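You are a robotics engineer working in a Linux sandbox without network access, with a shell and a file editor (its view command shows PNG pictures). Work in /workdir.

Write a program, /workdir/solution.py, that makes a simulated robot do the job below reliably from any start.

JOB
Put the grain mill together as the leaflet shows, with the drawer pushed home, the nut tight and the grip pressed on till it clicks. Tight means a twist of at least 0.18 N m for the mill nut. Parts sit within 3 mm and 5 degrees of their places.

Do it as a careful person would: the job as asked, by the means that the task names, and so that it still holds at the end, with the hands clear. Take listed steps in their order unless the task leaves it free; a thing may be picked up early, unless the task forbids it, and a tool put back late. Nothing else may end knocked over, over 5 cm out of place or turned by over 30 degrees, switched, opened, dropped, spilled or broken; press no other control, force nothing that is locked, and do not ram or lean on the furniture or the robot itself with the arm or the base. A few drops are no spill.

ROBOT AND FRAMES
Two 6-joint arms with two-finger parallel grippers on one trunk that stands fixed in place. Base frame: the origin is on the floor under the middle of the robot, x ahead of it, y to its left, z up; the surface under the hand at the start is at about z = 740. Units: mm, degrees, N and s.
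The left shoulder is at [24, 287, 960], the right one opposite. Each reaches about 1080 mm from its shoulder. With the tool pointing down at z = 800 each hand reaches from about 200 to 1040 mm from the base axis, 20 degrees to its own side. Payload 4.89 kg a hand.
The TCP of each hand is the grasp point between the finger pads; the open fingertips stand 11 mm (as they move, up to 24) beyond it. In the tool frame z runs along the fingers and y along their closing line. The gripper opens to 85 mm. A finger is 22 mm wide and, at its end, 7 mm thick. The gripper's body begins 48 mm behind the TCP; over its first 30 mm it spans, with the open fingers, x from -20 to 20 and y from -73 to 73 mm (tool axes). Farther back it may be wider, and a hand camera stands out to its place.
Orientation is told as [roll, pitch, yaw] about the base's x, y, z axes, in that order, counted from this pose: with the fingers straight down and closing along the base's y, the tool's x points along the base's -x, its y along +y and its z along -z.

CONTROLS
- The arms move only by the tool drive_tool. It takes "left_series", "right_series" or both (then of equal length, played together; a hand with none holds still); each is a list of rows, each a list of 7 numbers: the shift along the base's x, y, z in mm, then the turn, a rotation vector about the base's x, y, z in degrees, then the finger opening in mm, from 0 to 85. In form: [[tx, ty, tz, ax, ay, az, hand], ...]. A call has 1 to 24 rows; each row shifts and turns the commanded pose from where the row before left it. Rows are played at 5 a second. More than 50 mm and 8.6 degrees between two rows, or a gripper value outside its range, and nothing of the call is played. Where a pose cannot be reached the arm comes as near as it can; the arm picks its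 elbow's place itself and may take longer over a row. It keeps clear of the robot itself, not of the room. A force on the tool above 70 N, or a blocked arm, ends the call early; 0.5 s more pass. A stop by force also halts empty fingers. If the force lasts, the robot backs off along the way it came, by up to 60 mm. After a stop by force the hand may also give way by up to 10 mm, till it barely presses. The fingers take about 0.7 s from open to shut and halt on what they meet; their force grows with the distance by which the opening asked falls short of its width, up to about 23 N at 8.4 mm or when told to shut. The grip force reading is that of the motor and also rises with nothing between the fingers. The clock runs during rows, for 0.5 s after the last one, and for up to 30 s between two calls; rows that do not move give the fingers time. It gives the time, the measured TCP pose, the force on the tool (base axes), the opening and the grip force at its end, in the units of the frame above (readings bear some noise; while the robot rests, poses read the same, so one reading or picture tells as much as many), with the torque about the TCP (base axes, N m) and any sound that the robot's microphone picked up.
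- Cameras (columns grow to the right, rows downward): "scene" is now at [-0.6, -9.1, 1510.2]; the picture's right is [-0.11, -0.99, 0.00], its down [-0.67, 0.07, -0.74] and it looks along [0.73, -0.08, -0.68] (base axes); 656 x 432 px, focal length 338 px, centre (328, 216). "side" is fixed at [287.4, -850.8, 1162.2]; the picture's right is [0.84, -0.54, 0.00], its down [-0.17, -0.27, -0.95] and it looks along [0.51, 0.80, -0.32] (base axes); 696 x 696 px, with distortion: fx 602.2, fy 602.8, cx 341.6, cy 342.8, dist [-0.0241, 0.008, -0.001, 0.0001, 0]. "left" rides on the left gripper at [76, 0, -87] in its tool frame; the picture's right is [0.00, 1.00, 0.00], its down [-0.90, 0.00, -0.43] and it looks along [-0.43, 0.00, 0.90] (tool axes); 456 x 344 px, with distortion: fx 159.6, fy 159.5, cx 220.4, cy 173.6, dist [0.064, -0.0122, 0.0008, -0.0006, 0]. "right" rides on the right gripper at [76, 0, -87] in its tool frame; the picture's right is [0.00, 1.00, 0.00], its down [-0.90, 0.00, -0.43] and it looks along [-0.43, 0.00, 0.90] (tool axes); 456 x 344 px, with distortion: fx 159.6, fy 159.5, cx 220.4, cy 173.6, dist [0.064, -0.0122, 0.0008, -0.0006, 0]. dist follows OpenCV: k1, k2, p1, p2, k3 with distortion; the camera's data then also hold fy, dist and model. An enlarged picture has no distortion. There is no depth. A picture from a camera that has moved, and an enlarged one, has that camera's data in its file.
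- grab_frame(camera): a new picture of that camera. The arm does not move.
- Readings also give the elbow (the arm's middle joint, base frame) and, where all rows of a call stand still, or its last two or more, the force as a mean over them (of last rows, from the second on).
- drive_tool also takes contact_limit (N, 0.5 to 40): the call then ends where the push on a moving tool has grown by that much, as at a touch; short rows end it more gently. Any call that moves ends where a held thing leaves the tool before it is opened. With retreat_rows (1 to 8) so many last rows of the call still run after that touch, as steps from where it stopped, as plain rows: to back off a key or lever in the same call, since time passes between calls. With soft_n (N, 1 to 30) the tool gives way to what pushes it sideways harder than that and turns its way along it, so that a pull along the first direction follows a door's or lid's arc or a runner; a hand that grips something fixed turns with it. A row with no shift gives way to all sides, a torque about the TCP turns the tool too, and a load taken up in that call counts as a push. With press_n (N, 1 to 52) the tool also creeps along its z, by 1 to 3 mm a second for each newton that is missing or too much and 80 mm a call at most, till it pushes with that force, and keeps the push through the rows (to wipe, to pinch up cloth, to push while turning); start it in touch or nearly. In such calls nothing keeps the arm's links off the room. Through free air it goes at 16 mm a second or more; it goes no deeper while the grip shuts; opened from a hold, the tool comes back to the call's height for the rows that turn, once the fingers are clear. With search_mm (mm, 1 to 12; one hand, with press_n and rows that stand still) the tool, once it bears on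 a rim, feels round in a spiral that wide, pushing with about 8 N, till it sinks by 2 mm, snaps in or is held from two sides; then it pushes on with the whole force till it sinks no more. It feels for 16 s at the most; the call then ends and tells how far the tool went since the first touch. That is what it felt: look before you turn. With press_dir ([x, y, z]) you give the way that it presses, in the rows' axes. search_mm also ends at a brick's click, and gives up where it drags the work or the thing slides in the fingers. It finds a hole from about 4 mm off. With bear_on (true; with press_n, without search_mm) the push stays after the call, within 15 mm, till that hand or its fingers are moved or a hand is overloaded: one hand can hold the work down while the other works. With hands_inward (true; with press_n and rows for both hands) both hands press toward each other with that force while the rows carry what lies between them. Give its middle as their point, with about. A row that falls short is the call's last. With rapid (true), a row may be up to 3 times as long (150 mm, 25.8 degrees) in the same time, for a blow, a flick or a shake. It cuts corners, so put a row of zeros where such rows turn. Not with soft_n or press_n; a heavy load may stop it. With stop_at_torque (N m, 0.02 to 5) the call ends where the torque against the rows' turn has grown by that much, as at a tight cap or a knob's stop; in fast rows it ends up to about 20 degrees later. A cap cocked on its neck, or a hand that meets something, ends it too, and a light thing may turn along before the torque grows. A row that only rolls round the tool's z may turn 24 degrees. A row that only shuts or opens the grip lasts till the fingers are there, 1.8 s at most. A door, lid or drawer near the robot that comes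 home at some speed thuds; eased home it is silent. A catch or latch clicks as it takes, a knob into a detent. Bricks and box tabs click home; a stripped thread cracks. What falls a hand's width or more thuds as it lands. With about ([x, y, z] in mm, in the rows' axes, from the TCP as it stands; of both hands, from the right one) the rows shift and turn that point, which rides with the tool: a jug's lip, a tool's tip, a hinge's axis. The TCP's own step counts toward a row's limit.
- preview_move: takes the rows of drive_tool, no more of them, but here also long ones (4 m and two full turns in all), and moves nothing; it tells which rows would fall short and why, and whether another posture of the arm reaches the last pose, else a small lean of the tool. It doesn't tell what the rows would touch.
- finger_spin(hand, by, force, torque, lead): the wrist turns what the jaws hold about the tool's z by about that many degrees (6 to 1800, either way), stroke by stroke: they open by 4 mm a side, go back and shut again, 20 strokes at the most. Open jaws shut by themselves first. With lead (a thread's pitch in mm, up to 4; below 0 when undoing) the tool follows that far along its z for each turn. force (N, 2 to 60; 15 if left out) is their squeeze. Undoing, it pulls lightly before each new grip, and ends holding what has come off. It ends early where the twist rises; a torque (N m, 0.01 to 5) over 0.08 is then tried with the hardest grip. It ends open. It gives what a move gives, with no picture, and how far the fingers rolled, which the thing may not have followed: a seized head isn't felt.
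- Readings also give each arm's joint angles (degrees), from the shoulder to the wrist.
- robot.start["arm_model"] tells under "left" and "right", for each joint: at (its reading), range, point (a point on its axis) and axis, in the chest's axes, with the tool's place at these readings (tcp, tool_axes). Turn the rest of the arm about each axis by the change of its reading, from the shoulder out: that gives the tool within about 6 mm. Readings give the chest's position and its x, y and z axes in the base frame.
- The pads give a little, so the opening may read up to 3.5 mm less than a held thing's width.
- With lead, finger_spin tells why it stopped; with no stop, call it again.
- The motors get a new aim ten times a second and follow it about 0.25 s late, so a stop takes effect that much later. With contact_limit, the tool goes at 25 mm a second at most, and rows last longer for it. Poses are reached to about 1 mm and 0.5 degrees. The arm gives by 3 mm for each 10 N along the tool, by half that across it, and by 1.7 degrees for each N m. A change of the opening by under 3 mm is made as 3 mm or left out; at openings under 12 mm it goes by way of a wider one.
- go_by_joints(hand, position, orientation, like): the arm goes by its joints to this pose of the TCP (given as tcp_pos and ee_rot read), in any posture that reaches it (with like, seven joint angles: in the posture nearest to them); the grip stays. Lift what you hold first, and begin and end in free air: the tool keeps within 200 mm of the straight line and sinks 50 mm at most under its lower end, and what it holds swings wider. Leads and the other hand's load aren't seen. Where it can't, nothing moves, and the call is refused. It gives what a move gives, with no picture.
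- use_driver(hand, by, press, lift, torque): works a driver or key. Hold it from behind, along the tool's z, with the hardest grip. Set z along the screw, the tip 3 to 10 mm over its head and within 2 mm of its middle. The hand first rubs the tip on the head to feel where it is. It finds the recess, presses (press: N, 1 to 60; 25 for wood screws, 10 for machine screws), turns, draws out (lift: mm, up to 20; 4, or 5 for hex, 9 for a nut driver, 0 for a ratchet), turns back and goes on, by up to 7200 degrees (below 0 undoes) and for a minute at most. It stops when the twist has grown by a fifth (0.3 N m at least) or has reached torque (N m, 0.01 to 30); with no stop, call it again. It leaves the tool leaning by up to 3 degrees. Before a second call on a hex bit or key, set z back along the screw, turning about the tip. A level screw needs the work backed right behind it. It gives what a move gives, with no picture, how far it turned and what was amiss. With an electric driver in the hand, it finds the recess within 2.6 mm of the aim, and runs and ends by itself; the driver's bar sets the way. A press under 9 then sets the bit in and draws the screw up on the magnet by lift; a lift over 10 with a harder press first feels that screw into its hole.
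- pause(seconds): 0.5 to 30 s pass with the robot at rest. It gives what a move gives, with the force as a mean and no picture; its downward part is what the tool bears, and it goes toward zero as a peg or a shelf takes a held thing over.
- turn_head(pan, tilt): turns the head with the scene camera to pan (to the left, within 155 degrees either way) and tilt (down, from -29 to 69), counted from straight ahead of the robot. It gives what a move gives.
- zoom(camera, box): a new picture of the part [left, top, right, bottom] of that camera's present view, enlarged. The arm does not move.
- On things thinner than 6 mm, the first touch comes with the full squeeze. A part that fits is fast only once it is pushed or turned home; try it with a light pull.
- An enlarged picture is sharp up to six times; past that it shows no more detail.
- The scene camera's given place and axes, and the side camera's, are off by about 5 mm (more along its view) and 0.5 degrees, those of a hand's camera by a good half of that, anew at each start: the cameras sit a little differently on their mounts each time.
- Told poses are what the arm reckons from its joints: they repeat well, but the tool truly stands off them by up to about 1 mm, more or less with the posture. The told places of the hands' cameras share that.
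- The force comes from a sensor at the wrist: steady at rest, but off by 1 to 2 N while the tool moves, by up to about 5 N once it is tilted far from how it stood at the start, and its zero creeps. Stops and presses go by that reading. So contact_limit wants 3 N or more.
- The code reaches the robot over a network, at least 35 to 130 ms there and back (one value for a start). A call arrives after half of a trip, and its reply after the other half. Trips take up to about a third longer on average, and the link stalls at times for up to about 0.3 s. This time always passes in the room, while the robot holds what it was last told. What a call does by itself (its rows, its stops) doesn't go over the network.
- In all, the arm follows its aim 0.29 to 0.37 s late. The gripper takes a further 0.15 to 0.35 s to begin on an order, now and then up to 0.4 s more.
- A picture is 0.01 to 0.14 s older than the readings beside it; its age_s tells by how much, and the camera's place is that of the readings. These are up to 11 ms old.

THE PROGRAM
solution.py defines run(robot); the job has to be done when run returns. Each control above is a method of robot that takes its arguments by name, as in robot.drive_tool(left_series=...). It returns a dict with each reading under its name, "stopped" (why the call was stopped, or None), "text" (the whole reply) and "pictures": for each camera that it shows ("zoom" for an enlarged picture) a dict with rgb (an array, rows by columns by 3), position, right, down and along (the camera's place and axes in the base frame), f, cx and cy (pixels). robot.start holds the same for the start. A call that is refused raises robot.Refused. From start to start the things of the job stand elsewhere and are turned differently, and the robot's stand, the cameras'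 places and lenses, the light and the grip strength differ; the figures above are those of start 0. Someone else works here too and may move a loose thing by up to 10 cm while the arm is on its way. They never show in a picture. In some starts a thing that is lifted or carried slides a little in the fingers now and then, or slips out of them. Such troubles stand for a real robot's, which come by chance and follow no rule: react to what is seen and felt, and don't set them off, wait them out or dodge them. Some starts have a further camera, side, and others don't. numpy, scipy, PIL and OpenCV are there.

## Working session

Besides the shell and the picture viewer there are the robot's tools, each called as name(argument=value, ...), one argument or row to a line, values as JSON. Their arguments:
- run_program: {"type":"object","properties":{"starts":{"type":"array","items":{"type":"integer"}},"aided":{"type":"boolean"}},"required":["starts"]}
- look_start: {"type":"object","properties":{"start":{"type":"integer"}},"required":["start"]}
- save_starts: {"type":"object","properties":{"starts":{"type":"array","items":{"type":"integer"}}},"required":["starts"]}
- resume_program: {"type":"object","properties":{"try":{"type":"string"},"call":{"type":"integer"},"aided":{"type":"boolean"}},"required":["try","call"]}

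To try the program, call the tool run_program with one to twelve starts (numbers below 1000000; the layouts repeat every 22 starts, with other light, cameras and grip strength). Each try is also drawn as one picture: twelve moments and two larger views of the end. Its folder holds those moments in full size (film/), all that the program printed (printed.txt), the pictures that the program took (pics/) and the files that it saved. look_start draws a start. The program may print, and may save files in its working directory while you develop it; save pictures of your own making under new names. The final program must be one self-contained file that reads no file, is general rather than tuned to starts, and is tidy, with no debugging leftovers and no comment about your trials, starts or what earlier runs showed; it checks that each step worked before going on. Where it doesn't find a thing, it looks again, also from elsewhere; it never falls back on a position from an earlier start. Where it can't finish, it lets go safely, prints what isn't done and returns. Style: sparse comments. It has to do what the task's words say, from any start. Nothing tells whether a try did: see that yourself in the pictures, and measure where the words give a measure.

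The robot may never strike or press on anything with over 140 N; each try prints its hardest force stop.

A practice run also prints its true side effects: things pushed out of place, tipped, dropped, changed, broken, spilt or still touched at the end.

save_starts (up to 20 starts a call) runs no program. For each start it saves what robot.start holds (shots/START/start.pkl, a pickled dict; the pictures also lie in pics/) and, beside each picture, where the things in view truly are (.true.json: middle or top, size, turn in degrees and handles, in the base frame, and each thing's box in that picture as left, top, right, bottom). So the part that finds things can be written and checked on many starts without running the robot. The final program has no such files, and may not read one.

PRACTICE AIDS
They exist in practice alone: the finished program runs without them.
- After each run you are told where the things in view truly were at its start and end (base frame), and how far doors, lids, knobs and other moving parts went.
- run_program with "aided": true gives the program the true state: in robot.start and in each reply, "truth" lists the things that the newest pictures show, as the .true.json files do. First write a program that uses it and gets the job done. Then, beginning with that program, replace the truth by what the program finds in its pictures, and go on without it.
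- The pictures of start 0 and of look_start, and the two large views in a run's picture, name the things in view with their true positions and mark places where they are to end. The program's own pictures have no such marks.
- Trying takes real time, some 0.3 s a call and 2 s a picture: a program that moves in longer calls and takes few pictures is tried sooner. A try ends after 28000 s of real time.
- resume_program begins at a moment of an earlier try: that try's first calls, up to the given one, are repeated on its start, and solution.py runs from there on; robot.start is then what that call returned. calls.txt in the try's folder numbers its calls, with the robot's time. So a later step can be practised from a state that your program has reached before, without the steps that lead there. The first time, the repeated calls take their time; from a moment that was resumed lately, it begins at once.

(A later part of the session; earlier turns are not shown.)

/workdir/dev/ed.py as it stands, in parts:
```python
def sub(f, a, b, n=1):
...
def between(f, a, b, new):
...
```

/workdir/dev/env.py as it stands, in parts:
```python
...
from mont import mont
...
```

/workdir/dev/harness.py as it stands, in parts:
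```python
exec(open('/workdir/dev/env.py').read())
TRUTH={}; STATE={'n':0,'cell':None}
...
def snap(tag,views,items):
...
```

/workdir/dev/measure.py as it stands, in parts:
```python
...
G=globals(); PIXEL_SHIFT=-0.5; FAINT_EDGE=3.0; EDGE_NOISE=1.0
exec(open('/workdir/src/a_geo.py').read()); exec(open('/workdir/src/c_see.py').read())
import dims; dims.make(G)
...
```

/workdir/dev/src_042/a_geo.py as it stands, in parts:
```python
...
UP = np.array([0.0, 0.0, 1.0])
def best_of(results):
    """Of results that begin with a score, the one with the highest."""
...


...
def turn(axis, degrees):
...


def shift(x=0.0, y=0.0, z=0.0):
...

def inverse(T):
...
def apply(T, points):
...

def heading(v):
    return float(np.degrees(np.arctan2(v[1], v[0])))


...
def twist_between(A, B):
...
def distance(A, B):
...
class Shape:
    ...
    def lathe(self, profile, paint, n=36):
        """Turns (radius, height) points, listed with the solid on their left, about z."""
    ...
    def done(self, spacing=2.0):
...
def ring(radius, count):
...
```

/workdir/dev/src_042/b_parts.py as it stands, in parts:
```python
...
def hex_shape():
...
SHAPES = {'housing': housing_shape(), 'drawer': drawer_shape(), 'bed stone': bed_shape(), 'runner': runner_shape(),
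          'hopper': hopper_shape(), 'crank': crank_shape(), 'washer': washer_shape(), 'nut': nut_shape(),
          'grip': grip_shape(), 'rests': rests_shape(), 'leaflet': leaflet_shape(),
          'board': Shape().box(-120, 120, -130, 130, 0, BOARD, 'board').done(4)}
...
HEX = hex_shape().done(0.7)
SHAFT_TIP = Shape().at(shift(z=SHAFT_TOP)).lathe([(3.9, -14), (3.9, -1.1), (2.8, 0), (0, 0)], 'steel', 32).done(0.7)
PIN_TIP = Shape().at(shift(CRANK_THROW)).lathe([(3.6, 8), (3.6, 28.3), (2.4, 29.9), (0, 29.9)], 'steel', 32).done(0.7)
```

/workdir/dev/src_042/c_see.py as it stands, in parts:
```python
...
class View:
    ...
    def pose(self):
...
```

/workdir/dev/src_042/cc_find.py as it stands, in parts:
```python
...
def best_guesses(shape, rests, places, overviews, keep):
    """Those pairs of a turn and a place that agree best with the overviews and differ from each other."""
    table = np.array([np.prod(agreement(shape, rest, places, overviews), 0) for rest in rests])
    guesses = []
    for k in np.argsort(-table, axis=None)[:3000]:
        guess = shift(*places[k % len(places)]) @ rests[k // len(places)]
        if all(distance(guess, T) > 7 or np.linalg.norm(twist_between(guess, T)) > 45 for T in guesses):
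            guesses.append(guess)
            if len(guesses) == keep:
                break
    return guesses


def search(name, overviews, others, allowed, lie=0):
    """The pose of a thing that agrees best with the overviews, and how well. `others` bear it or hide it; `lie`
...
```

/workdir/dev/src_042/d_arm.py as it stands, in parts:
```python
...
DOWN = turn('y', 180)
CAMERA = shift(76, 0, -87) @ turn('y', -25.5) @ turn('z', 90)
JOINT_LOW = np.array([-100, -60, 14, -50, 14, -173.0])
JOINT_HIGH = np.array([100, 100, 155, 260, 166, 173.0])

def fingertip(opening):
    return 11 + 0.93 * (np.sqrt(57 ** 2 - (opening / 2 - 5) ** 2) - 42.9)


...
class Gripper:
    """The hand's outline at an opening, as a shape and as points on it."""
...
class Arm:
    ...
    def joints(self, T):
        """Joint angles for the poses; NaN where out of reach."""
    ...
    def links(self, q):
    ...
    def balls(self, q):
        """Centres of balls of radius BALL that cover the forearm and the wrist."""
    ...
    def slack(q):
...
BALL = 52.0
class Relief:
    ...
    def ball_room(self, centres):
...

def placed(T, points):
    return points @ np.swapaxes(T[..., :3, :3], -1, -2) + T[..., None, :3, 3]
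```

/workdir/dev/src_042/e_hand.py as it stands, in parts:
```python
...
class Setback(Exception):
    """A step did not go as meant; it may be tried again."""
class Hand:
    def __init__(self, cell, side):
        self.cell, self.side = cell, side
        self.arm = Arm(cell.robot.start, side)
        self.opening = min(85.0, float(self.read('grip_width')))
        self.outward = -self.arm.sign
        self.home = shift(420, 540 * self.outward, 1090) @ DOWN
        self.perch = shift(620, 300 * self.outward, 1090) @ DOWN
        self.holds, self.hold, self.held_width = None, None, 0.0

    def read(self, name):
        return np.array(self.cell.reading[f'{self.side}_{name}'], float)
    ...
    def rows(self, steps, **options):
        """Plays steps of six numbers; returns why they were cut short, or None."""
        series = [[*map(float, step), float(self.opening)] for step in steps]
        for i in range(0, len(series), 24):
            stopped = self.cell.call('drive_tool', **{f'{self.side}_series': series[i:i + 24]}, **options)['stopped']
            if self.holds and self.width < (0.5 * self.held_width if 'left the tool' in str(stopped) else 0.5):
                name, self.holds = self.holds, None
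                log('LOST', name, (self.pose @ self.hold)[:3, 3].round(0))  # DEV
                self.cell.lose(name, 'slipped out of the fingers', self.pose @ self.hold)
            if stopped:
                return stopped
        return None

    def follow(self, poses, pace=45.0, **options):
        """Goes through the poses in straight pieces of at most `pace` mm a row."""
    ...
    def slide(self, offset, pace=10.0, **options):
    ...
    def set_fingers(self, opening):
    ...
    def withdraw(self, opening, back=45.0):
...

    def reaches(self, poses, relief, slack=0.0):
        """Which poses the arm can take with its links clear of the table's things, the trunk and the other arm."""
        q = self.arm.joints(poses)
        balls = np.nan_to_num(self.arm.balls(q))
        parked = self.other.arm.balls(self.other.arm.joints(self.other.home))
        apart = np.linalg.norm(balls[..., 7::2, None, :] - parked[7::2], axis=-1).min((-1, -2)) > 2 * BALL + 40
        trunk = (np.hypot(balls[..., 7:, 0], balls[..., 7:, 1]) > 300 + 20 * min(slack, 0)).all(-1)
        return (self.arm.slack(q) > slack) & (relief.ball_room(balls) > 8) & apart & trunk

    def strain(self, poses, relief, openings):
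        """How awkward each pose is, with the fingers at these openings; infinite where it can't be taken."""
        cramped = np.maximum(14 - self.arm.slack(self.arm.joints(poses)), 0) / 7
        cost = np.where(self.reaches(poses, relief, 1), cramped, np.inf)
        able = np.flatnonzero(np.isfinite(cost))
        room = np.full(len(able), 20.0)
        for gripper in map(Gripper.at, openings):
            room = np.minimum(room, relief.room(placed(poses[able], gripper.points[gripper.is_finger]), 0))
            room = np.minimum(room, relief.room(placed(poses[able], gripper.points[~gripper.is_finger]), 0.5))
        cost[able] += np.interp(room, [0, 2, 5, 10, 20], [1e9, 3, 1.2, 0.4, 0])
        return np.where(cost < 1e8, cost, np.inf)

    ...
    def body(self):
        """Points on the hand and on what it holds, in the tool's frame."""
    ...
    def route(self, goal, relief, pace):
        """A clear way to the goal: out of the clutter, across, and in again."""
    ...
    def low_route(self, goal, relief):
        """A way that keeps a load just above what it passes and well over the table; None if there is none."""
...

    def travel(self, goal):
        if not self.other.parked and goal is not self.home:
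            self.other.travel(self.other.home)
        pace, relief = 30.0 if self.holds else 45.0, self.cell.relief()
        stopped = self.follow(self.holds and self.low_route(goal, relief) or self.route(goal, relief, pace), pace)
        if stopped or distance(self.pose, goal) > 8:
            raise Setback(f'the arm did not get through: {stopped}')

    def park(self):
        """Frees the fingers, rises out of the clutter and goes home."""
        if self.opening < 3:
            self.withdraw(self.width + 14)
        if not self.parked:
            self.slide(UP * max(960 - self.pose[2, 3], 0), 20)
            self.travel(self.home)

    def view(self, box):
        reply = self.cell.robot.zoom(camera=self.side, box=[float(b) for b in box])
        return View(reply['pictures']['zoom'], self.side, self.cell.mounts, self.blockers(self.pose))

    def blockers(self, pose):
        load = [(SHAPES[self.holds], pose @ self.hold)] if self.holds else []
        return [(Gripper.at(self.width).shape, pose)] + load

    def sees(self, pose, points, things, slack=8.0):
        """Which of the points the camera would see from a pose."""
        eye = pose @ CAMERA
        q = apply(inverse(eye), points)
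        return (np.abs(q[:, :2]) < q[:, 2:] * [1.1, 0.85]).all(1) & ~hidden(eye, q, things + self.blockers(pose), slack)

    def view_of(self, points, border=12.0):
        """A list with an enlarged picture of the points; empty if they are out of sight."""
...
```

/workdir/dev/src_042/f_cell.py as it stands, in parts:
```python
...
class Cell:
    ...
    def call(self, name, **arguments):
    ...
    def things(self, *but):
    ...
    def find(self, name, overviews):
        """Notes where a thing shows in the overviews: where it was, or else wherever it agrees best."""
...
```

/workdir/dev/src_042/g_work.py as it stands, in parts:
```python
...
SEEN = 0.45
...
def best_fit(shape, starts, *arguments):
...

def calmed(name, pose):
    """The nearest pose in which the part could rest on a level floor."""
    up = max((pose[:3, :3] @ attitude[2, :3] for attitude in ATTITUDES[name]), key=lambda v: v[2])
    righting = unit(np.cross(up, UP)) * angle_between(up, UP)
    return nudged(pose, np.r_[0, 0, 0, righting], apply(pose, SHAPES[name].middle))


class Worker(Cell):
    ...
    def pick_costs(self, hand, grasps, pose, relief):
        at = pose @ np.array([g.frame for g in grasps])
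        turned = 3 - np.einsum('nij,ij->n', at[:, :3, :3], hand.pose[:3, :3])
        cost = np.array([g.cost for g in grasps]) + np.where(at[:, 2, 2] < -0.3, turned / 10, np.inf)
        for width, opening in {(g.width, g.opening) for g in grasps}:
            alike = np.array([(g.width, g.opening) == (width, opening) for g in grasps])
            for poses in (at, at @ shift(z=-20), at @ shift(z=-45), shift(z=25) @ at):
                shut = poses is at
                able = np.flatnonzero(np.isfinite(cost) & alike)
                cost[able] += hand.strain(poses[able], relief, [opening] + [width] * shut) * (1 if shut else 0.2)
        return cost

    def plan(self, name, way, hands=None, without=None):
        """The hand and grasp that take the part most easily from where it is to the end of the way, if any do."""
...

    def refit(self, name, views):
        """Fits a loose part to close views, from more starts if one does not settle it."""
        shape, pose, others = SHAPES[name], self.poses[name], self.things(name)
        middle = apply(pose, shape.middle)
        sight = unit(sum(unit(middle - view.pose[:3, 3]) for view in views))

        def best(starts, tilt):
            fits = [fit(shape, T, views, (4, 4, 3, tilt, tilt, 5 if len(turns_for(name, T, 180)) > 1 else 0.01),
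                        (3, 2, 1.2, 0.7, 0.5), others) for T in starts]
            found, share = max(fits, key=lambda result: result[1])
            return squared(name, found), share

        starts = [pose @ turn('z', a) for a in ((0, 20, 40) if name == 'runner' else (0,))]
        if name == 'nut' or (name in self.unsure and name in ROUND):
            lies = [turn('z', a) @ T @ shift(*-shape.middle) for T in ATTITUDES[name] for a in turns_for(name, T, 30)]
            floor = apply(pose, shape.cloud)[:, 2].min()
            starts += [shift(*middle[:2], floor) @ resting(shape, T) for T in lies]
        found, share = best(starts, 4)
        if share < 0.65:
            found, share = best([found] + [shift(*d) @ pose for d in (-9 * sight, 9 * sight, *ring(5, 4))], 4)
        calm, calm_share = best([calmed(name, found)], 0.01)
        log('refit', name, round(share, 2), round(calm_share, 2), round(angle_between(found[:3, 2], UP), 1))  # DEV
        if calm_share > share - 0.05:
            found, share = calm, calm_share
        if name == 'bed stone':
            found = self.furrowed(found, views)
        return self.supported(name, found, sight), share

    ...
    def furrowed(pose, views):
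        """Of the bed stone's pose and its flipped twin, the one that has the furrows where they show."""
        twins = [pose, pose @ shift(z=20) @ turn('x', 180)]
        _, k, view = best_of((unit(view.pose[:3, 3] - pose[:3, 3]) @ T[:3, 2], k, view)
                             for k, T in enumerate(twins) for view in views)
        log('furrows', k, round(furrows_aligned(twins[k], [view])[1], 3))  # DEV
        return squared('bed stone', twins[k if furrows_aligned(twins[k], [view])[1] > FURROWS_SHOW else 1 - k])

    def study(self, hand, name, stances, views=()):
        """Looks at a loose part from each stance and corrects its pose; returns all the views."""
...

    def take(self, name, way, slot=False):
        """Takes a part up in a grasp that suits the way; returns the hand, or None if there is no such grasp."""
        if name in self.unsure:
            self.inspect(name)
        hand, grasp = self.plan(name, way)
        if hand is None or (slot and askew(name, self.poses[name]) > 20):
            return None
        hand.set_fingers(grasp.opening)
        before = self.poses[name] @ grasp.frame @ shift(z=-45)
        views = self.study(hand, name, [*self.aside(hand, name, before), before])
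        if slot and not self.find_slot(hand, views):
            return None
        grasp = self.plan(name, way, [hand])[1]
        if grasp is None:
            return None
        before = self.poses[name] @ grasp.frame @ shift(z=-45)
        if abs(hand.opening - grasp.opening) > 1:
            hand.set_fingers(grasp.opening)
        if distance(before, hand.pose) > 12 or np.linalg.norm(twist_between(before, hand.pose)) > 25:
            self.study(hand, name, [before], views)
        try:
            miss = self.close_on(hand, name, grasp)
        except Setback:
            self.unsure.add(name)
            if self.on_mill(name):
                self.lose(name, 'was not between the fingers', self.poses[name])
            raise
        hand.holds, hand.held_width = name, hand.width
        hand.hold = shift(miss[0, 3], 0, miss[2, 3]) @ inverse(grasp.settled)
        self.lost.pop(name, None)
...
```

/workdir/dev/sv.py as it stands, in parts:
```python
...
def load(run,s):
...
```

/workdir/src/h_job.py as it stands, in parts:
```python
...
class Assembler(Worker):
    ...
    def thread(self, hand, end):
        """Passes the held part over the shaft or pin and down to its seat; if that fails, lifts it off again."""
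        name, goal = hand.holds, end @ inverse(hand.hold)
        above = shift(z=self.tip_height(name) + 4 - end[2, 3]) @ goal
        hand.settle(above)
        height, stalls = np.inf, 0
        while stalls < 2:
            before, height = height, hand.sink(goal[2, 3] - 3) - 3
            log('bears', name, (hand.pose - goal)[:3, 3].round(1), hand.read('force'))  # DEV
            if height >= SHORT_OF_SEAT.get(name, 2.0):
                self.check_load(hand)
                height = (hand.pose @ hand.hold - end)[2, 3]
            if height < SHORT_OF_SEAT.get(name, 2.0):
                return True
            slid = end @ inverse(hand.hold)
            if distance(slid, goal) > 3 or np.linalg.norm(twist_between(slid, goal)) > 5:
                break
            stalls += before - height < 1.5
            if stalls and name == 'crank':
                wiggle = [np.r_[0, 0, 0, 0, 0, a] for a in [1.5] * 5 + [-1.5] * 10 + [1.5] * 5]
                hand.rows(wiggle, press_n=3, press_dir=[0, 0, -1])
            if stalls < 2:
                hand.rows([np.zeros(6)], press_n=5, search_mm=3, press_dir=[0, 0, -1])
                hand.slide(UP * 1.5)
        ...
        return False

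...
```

```bash
cd /workdir && cat > /tmp/a.py <<'E'
exec(open('/workdir/dev/env.py').read())
import re
np.set_printoptions(suppress=True,precision=0,linewidth=200)
D,S=pickle.load(open('/workdir/runs/045_start17/body.pkl','rb')); A={s:Arm(S,s) for s in('left','right')}
def feat(side,q):
    a=A[side]; b=a.balls(q); o=A['right' if side=='left' else 'left']; sg=1 if side=='left' else -1
    pk=o.balls(o.joints(shift(420,-540*sg,1090)@DOWN))
    knee,end,v,_,_,_=a.links(q)
    up=np.linspace(a.shoulder,knee,12); 
    oknee=o.links(o.joints(shift(420,-540*sg,1090)@DOWN))[0]
    return [np.linalg.norm(b[7:]-a.shoulder,axis=-1).min(), np.hypot(*(b[7:]-a.shoulder)[:,:2].T).min(), b[7:,0].min(), np.hypot(*b[7:,:2].T).min(), np.linalg.norm(b[7:]-o.shoulder,axis=-1).min(), np.linalg.norm(b[7:,None]-pk,axis=-1).min()]
ok=[]
for side,q,t in D:
    m=re.search(r'short: row (\d+)',t); k=int(m.group(1)) if m else 25
    if m: print(side,t[t.find('meet'):][:22],q[k],A[side].pose(q[k])[:3,3],np.array(feat(side,q[k])))
    ok+=[feat(side,q[j]) for j in range(max(k-3,0),k)]
print('stuck',np.array(feat('left',np.array([16.8,41.4,141.2,200,151,-117.9]))))
ok=np.array(ok)
for j in range(6): print(j,np.sort(ok[:,j])[[0,1,2,5,10,20,50,100]])
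E
python /tmp/a.py
```

```text
left meet the robot's body; [ 12. -18. 151. 142. 152. -92.] [ 345.  440. 1003.] [210. 158. 161. 306. 689. 677.]
left meet the robot's body; [-40. -51. 129.  80.  83. -95.] [ 290.  400. 1076.] [355.  51.  83. 375. 839. 704.]
left meet the robot's body; [ 46.  74.  29.  94. 149.  48.] [ 720. -150.  852.] [778. 777. 499. 546. 484. 401.]
right meet the other arm; sh [ 67.  68.  36.  57. 129. 102.] [359. 220. 820.] [774. 769. 239. 406. 204. 332.]
right meet the robot's body; [  -8.   36.  106.  109.  149. -137.] [ 551. -566.  835.] [491. 489. 542. 650. 916. 906.]
right meet the other arm; sh [ 63.  54.  71.  68. 133.  42.] [349.  73. 804.] [665. 665. 240. 326. 240. 414.]
stuck [273. 263. 251. 335. 659. 748.]
0 [187. 193. 194. 197. 206. 214. 233. 257.]
1 [ 33.  44.  57.  91. 138. 169. 199. 222.]
2 [ 57.  71.  87.  92. 108. 124. 174. 215.]
3 [301. 302. 302. 304. 311. 316. 330. 342.]
4 [249. 271. 271. 305. 324. 356. 444. 485.]
5 [223. 232. 244. 263. 287. 315. 376. 419.]
```

```bash
cd /workdir && cat > /tmp/a.py <<'E'
exec(open('/workdir/dev/env.py').read())
import re
np.set_printoptions(suppress=True,precision=0,linewidth=200)
D,S=pickle.load(open('/workdir/runs/045_start17/body.pkl','rb')); A={s:Arm(S,s) for s in('left','right')}
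G=Gripper.at(85).points
def seg(P,a,b):
    t=np.clip((P-a)@(b-a)/((b-a)@(b-a)),0,1); return np.linalg.norm(P-a-t[:,None]*(b-a),axis=1)
def feat(side,q):
    a=A[side]; T=a.pose(q); P=apply(T,G); knee,end,v,aa,_,_=a.links(q); cam=apply(T,np.array([[76,0,-95.]]))
    b=a.balls(q)
    return [seg(P,knee,end).min(), seg(cam,knee,end).min(), seg(P,end,end+a.offset*v).min(), seg(P,a.shoulder,knee+a.offset*v).min(), seg(P,a.shoulder+a.offset*v,knee+a.offset*v).min(), seg(b[8:],a.shoulder+a.offset*v,knee+a.offset*v).min(), *G[seg(P,knee,end).argmin()]]
ok=[]
for side,q,t in D:
    m=re.search(r'short: row (\d+)',t); k=int(m.group(1)) if m else 25
    if m and 'body' in t: print(side,q[k],np.array(feat(side,q[k])),np.array(feat(side,q[k-1]))[:6])
    ok+=[feat(side,q[j])+list(q[j]) for j in range(max(k-1,0),k)]
print('stuck',np.array(feat('left',np.array([16.8,41.4,141.2,200,151,-117.9]))))
ok=np.array(ok)
for j in range(6): print(j,np.sort(ok[:,j])[[0,1,2,3,5,10,20,50,100]])
print(ok[np.argsort(ok[:,0])[:12]]); a=A['left']; print(a.offset,a.wrist,a.tool,a.upper,a.fore)
E
python /tmp/a.py
```

```text
left [ 12. -18. 151. 142. 152. -92.] [ 66. 107.  64. 206. 248. 168.  14. -67. -91.] [ 74. 102.  64. 222. 259. 184.]
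left [-40. -51. 129.  80.  83. -95.] [ 142.  204.   75.  210.  154.  290.   28.  -28. -197.] [142. 200.  75. 222. 170. 296.]
left [ 46.  74.  29.  94. 149.  48.] [ 63. 140.  63. 451. 451. 367.   0.  71. -91.] [ 68. 142.  65. 449. 449. 367.]
right [  -8.   36.  106.  109.  149. -137.] [ 64. 160.  64. 429. 439. 352.  -6.  71. -91.] [ 67. 155.  65. 430. 442. 353.]
stuck [ 59. 134.  59. 281. 286. 233.   6. -71. -91.]
0 [ 25.  36.  44.  51.  55.  59.  73.  89. 114.]
1 [ 51.  62.  69.  75.  76.  90. 103. 137. 167.]
2 [26. 36. 44. 51. 54. 59. 65. 68. 71.]
3 [174. 175. 179. 184. 195. 207. 218. 259. 298.]
4 [112. 116. 122. 131. 145. 176. 200. 235. 280.]
5 [148. 155. 155. 157. 163. 166. 179. 217. 251.]
[[  25.   51.   26.  332.  336.  337.  100.   11. -104.   18.   54.  116.  209.  155.  -43.]
 [  36.   62.   36.  409.  409.  367.  100.  -11. -104.   48.   72.   42.   80.  149.  -18.]
 [  44.   69.   44.  435.  435.  382.  100.   11. -104.   56.   59.   76.  154.  145.  -55.]
 [  51.   76.   51.  444.  452.  364.  100.   11. -104.   39.   39.  101.  132.  138.  -49.]
 [  52.   75.   52.  383.  395.  359.   98.   14. -102.   -7.   27.  102.   95.  145.  -13.]
 [  55.   76.   54.  398.  398.  368.   87.   14. -110.   47.   62.   65.   76.  150.   -2.]
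 [  55.   80.   55.  251.  285.  195.  100.  -11. -104.    7.   24.  146.  153.  136.  -49.]
 [  56.   81.   56.  308.  333.  305.  100.   11. -104.   30.   32.  123.  105.  136.  -53.]
 [  58.   83.   58.  351.  373.  287.  100.  -11. -104.  -14.   32.  128.  156.  134.  -35.]
 [  59.   85.   59.  449.  449.  378.  100.  -11. -104.   40.   39.   79.  143.  135.  -29.]
 [  59.  182.   59.  387.  390.  305.  -55.   20. -109.   22.   15.  123.  148.  157. -172.]
 [  64.   90.   64.  422.  422.  389.  100.  -11. -104.   34.   54.   90.  173.  134.  -25.]]
-134.03885 99.9521 242.01203000000004 425.04682976942325 392.0157518589658
```

```bash
cd /workdir && grep -l "out of reach" runs/0[2-3]*/replies.txt | head; python - <<'E'
exec(open('dev/ed.py').read())
sub('d_arm.py',"JOINT_LOW = np.array([-100, -60,","JOINT_LOW = np.array([-100, -45,")
sub('d_arm.py',"""

def fingertip(opening):""","""
# The corners of the hand that a folded wrist brings near the forearm.
HAND_CORNERS = np.array([(0, 71, -91), (0, -71, -91), (92, 0, -104), (-50, 0, -109.0)])


def fingertip(opening):""")
between('e_hand.py',"    def reaches(self","    def strain(",'''    def reaches(self, poses, relief, slack=0.0):
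        """Which poses the arm can take with its links clear of the table's things and of the robot itself."""
        q, give = self.arm.joints(poses), min(slack, 0)
        balls, other = np.nan_to_num(self.arm.balls(q)), self.other.arm
        apart = gap(balls[..., 7::2, :], other.balls(other.joints(self.other.home))[7::2]) > 2 * BALL + 40
        apart &= gap(balls[..., 7::2, :], other.shoulder[None]) > 275 + 5 * give
        apart &= gap(balls[..., 6:8, :], placed(poses, HAND_CORNERS)) > 73 + give
        apart &= (np.hypot(balls[..., 7:, 0], balls[..., 7:, 1]) > 300 + 20 * give).all(-1)
        for blocked in self.blocked:
            apart &= np.abs(q - blocked).max(-1) > 6 + give
        return (self.arm.slack(q) > slack) & (relief.ball_room(balls) > 8) & apart

''')
sub('d_arm.py',"""def placed(T, points):""",'''def gap(a, b):
    """The least distance between two sets of points, for stacks of sets."""
    return np.linalg.norm(a[..., :, None, :] - b[..., None, :, :], axis=-1).min((-1, -2))


def placed(T, points):''')
sub('e_hand.py',"""        self.holds, self.hold, self.held_width = None, None, 0.0
""","""        self.holds, self.hold, self.held_width = None, None, 0.0
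        self.blocked = []
""")
sub('e_hand.py',"""            stopped = self.cell.call('drive_tool', **{f'{self.side}_series': series[i:i + 24]}, **options)['stopped']
""","""            reply = self.cell.call('drive_tool', **{f'{self.side}_series': series[i:i + 24]}, **options)
            stopped = reply['stopped'] or 'out of reach' * ('out of reach' in reply['text'])
""")
between('e_hand.py',"    def travel(self","    def view(self",'''    def travel(self, goal):
        """Goes to a goal by a clear way; if the arm doesn't get through, it backs out and shuns that goal."""
        if not self.other.parked and goal is not self.home:
            self.other.travel(self.other.home)
        pace, relief, start = 30.0 if self.holds else 45.0, self.cell.relief(), self.pose
        way = self.holds and self.low_route(goal, relief) or self.route(goal, relief, pace)
        stopped = self.follow(way, pace)
        if stopped or distance(self.pose, goal) > 8:
            log('BLOCKED', stopped, self.arm.joints(self.pose).round(), self.arm.joints(goal).round(), self.read('force'))  # DEV
            if goal is not self.home:
                self.blocked.append(self.arm.joints(goal))
                passed = np.argmin([np.linalg.norm(T - self.pose) for T in way])
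                self.follow([*way[:passed][::-1], start], pace)
            raise Setback('the arm did not get through')

    def park(self):
        """Frees the fingers, rises out of the clutter and goes home."""
        if self.opening < 3:
            self.withdraw(self.width + 14)
        if not self.parked:
            self.slide(UP * max(960 - self.pose[2, 3], 0), 20)
            try:
                self.travel(self.home)
            except Setback:
                self.slide(UP * max(1060 - self.pose[2, 3], 0), 20)
                self.cell.call('go_by_joints', hand=self.side, position=self.home[:3, 3].tolist(),
                               orientation=[0, 0, 0], like=np.insert(self.arm.joints(self.home), 2, 0).tolist())

''')
sub('g_work.py',"""        grasp = self.plan(name, way, [hand])[1]
        if grasp is None:
            return None
        before = self.poses[name] @ grasp.frame @ shift(z=-45)
        if abs(hand.opening - grasp.opening) > 1:
            hand.set_fingers(grasp.opening)
        if distance(before, hand.pose) > 12 or np.linalg.norm(twist_between(before, hand.pose)) > 25:
            self.study(hand, name, [before], views)
        try:
""","""        grasp = self.line_up(hand, name, way, views)
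        if grasp is None:
            return None
        try:
""")
sub('g_work.py',"""    def take(self, name, way, slot=False):
""",'''    def line_up(self, hand, name, way, views):
        """Brings the open hand before a part, looking again after each large move; returns the grasp, if any."""
        for _ in range(3):
            grasp = self.plan(name, way, [hand])[1]
            if grasp is None:
                break
            if abs(hand.opening - grasp.opening) > 1:
                hand.set_fingers(grasp.opening)
            before = self.poses[name] @ grasp.frame @ shift(z=-45)
            if not alike(before, hand.pose, 12, 25):
                views = self.study(hand, name, [before], views)
            if alike(before, self.poses[name] @ grasp.frame @ shift(z=-45), 6, 6):
                return grasp
        return None

    def take(self, name, way, slot=False):
''')
sub('g_work.py',"""            alike = np.array([(g.width, g.opening) == (width, opening) for g in grasps])""","""            sized = np.array([(g.width, g.opening) == (width, opening) for g in grasps])""")
sub('g_work.py',"np.isfinite(cost) & alike)","np.isfinite(cost) & sized)")
sub('h_job.py',"""            slid = end @ inverse(hand.hold)
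            if distance(slid, goal) > 3 or np.linalg.norm(twist_between(slid, goal)) > 5:
""","""            if not alike(end @ inverse(hand.hold), goal, 3, 5):
""")
sub('cc_find.py',"""        if all(distance(guess, T) > 7 or np.linalg.norm(twist_between(guess, T)) > 45 for T in guesses):""","""        if not any(alike(guess, T, 7, 45) for T in guesses):""")
sub('a_geo.py',"""def heading(v):""","""def alike(A, B, millimetres, degrees):
    return distance(A, B) <= millimetres and np.linalg.norm(twist_between(A, B)) <= degrees


def heading(v):""")
sub('b_parts.py',"""SHAFT_TIP =""","""TUBE = hex_shape().lathe([(11.8, 50), (11.8, 74.3), (10.8, 75.5), (8, 75.5)], 'steel', 48).done(1.5)
SHAFT_TIP =""")
sub('g_work.py',"""    def refit(self, name, views):
""",'''    def has_tube(self, name):
        """Whether the runner's tube shows on a stone, seen at a slant from two sides."""
        pose, others = furrows_up(self.poses[name]), self.things('runner', 'bed stone')
        points, stances = apply(pose, SHAPES['runner'].cloud), []
        hand = min(self.hands, key=lambda hand: distance(hand.perch, pose))
        for offset in ring(250, 12):
            poses = [shift(*(pose[:3, 3] + offset)[:2], 1075) @ turn('z', a) @ shift(76) @ DOWN
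                     for a in range(-120, 121, 30)]
            stances += [(sight - abs(heading(-T[:3, 0])) / 900, T)
                        for sight, T in self.stances(hand, poses, points, others)]
        views = []
        for T in best_of((a + b - distance(A, B) / 3000, A, B) for (a, A), (b, B) in itertools.combinations(stances, 2)
                         if distance(A, B) > 250)[1:]:
            hand.travel(T)
            views += hand.view_of(points, 25)
        pose = fit(SHAPES['runner'], pose, views, (4, 4, 3, 3, 3, 10), (4, 3, 2, 1.2), others)[0]
        share = best_fit(TUBE, [pose @ turn('z', a) for a in (0, 20, 40)], views, (1.5, 1.5, 1.5, 1, 1, 10),
                         (2, 1.2, 0.8), others)[1]
        log('tube', name, round(share, 2), err('runner', pose)); snap('tube', views, [(SHAPES['runner'], pose)])  # DEV
        return share > SEEN

    def take_stock(self, shots, names):
        """The stones look alike from above; they change names if each one belies its own."""
        super().take_stock(shots, names)
        stones = [name for name in ('runner', 'bed stone') if name in self.poses]
        if 'bed stone' in names and 'bed stone' in self.poses: self.has_tube('bed stone')  # DEV
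        if 'bed stone' in names and all(self.has_tube(name) != (name == 'runner') for name in stones):
            poses = {name: furrows_up(self.poses.pop(name)) for name in stones}
            for name, pose in poses.items():
                self.poses['bed stone' if name == 'runner' else 'runner'] = pose
            self.unsure |= {'runner', 'bed stone'}

    def refit(self, name, views):
''')
sub('g_work.py',"""def calmed(name, pose):""",'''def flipped(pose):
    """A stone's pose with its faces swapped."""
    return pose @ shift(z=20) @ turn('x', 180)


def calmed(name, pose):''')
sub('g_work.py',"twins = [pose, pose @ shift(z=20) @ turn('x', 180)]","twins = [pose, flipped(pose)]")
sub('g_work.py',"""        pose, others = furrows_up(self.poses[name]), self.things('runner', 'bed stone')
""","""        pose, others = self.poses[name], self.things('runner', 'bed stone')
        pose = flipped(pose) if pose[2, 2] < -0.7 else pose
""")
sub('g_work.py',"""            poses = {name: furrows_up(self.poses.pop(name)) for name in stones}
            for name, pose in poses.items():
                self.poses['bed stone' if name == 'runner' else 'runner'] = pose
""","""            for name, pose in [(name, self.poses.pop(name)) for name in stones]:
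                self.poses['bed stone' if name == 'runner' else 'runner'] = flipped(pose) if pose[2, 2] < -0.7 else pose
""")
E
grep -n "gap" src/*.py | grep -v "def \|apart" | cut -c1-140; sed -n 40,60p src/a_geo.py; grep -n "def lathe" -A22 src/a_geo.py;  grep -n "def done" -A30 src/a_geo.py
```

```text
runs/028_start23/replies.txt
runs/029_start28/replies.txt
src/d_arm.py:17:    tip, gap = fingertip(opening), opening / 2
src/d_arm.py:29:        s.prism([(-11, gap), (11, gap), (11, gap + 7), (-11, gap + 7)], tip - 38, tip - 2, 'dark')
src/d_arm.py:30:        s.box(-9, 9, gap, gap + 7, tip - 2, tip, 'dark').box(-7.5, 7.5, gap + 7, gap + 13, tip - 38, tip - 6, 'dark')
src/d_arm.py:32:        link((gap + 8, tip - 41), (gap + 24, tip - 46), 7, 14)
src/d_arm.py:33:        link((gap + 24, tip - 46), knuckle, 7, 14)
src/d_arm.py:34:        link((gap + 8, tip - 41), (13, -75), 6, 19.5)
src/ee_grasp.py:11:        yield Grasp(site @ turn('x', side) @ tool, site @ tool, width, min(85, width + gap),
src/ee_grasp.py:46:    return [*pinches(sites, width, gap, leans, depths, cost=1, per_lean=0)]
src/g_work.py:361:        hand.withdraw(hand.held_width + gap)
    I[:3, 3] = -T[:3, :3].T @ T[:3, 3]
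    return I


def apply(T, points):
    return np.asarray(points, float) @ T[:3, :3].T + T[:3, 3]


def unit(v):
    v = np.asarray(v, float)
    return v / np.maximum(np.linalg.norm(v, axis=-1, keepdims=True), 1e-12)


def wrap(angle, period=360.0):
    return (angle + period / 2) % period - period / 2


def alike(A, B, millimetres, degrees):
    return distance(A, B) <= millimetres and np.linalg.norm(twist_between(A, B)) <= degrees


130:    def lathe(self, profile, paint, n=36):
131-        """Turns (radius, height) points, listed with the solid on their left, about z."""
132-        profile = np.asarray(profile, float)
133-        paints = [paint] * len(profile) if isinstance(paint, str) else paint
134-        slopes, closed = unit(np.diff(profile, axis=0)), (profile[0] == profile[-1]).all()
135-
136-        def point(j, k):
137-            a = 2 * np.pi * k / n
138-            return profile[j, 0] * np.cos(a), profile[j, 0] * np.sin(a), profile[j, 1]
139-
140-        def normal(j, k):
141-            a = 2 * np.pi * (k + 0.5) / n
142-            return np.array([slopes[j, 1] * np.cos(a), slopes[j, 1] * np.sin(a), -slopes[j, 0]])
143-
144-        for j, k in itertools.product(range(len(slopes)), range(n)):
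145-            self.face([point(j, k), point(j, k + 1), point(j + 1, k + 1), point(j + 1, k)], paints[j])
146-            self.edge(point(j, k), point(j + 1, k), normal(j, k - 1), normal(j, k), False)
147-            if (j or closed) and profile[j, 0] > 0:
148-                sharp = slopes[j - 1] @ slopes[j] < 0.75 or paints[j - 1] != paints[j]
149-                self.edge(point(j, k), point(j, k + 1), normal(j - 1, k), normal(j, k), sharp)
150-        return self
151-
152-    def done(self, spacing=2.0):
152:    def done(self, spacing=2.0):
153-        tris, edges = np.array(self.tris), np.array(self.edges, float)
154-        cross = np.cross(tris[:, 1] - tris[:, 0], tris[:, 2] - tris[:, 0])
155-        area = np.linalg.norm(cross, axis=1) / 2
156-        real = area > 1e-6
157-        self.tris, self.normals, area = tris[real], unit(cross[real]), area[real]
158-        self.paint = np.array(self.paint)[real]
159-
160-        length = np.linalg.norm(edges[:, 3:6] - edges[:, :3], axis=1)
161-        counts = np.maximum(1, np.round(length / spacing)).astype(int)
162-        self.owner = np.repeat(np.arange(len(edges)), counts)
163-        self.along = np.concatenate([(np.arange(c) + 0.5) / c for c in counts])[:, None]
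164-        e = edges[self.owner]
165-        self.dots = e[:, :3] + self.along * (e[:, 3:6] - e[:, :3])
166-        self.tangents, self.sides = unit(e[:, 3:6] - e[:, :3]), e[:, 6:12].reshape(-1, 2, 3)
167-        self.sharp, self.span = e[:, 12] > 0, (length / counts)[self.owner]
168-
169-        rng = np.random.default_rng(0)
170-        count = int(np.clip(area.sum() / 20, 600, 3000))
171-        marks = (np.arange(count) + 0.5) / count * area.sum()
172-        self.skin_face = rng.permutation(np.searchsorted(np.cumsum(area), marks))
173-        self.skin = np.einsum('nk,nkj->nj', rng.dirichlet(np.ones(3), count), self.tris[self.skin_face])
174-        corners = self.tris.reshape(-1, 3)
175-        self.low, self.high = corners.min(0), corners.max(0)
176-        self.middle = (self.low + self.high) / 2
177-        self.radius = float(np.linalg.norm(corners - self.middle, axis=1).max())
178-        cloud = np.vstack([corners, self.dots, self.skin])
179-        self.cloud = cloud[np.unique(np.floor(cloud / 5).astype(int), axis=0, return_index=True)[1]]
180-        return self
181-
182-    def exposed(self, pose, count=60):
```

```bash
cd /workdir && wc -l src/*.py && ls runs | tail -20
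```

```text
   210 src/a_geo.py
   113 src/b_parts.py
   145 src/c_see.py
   307 src/cc_find.py
   189 src/d_arm.py
   254 src/e_hand.py
    80 src/ee_grasp.py
   218 src/f_cell.py
   397 src/g_work.py
   454 src/h_job.py
     7 src/i_run.py
  2374 total
036_start11
036_start12
036_start13
036_start14
036_start15
036_start16
038_start12
039_start12
040_start12
041_start12
042_start17
042_start18
042_start19
042_start20
042_start21
042_start34
043_start17
043_start21
044_start17
045_start17
```

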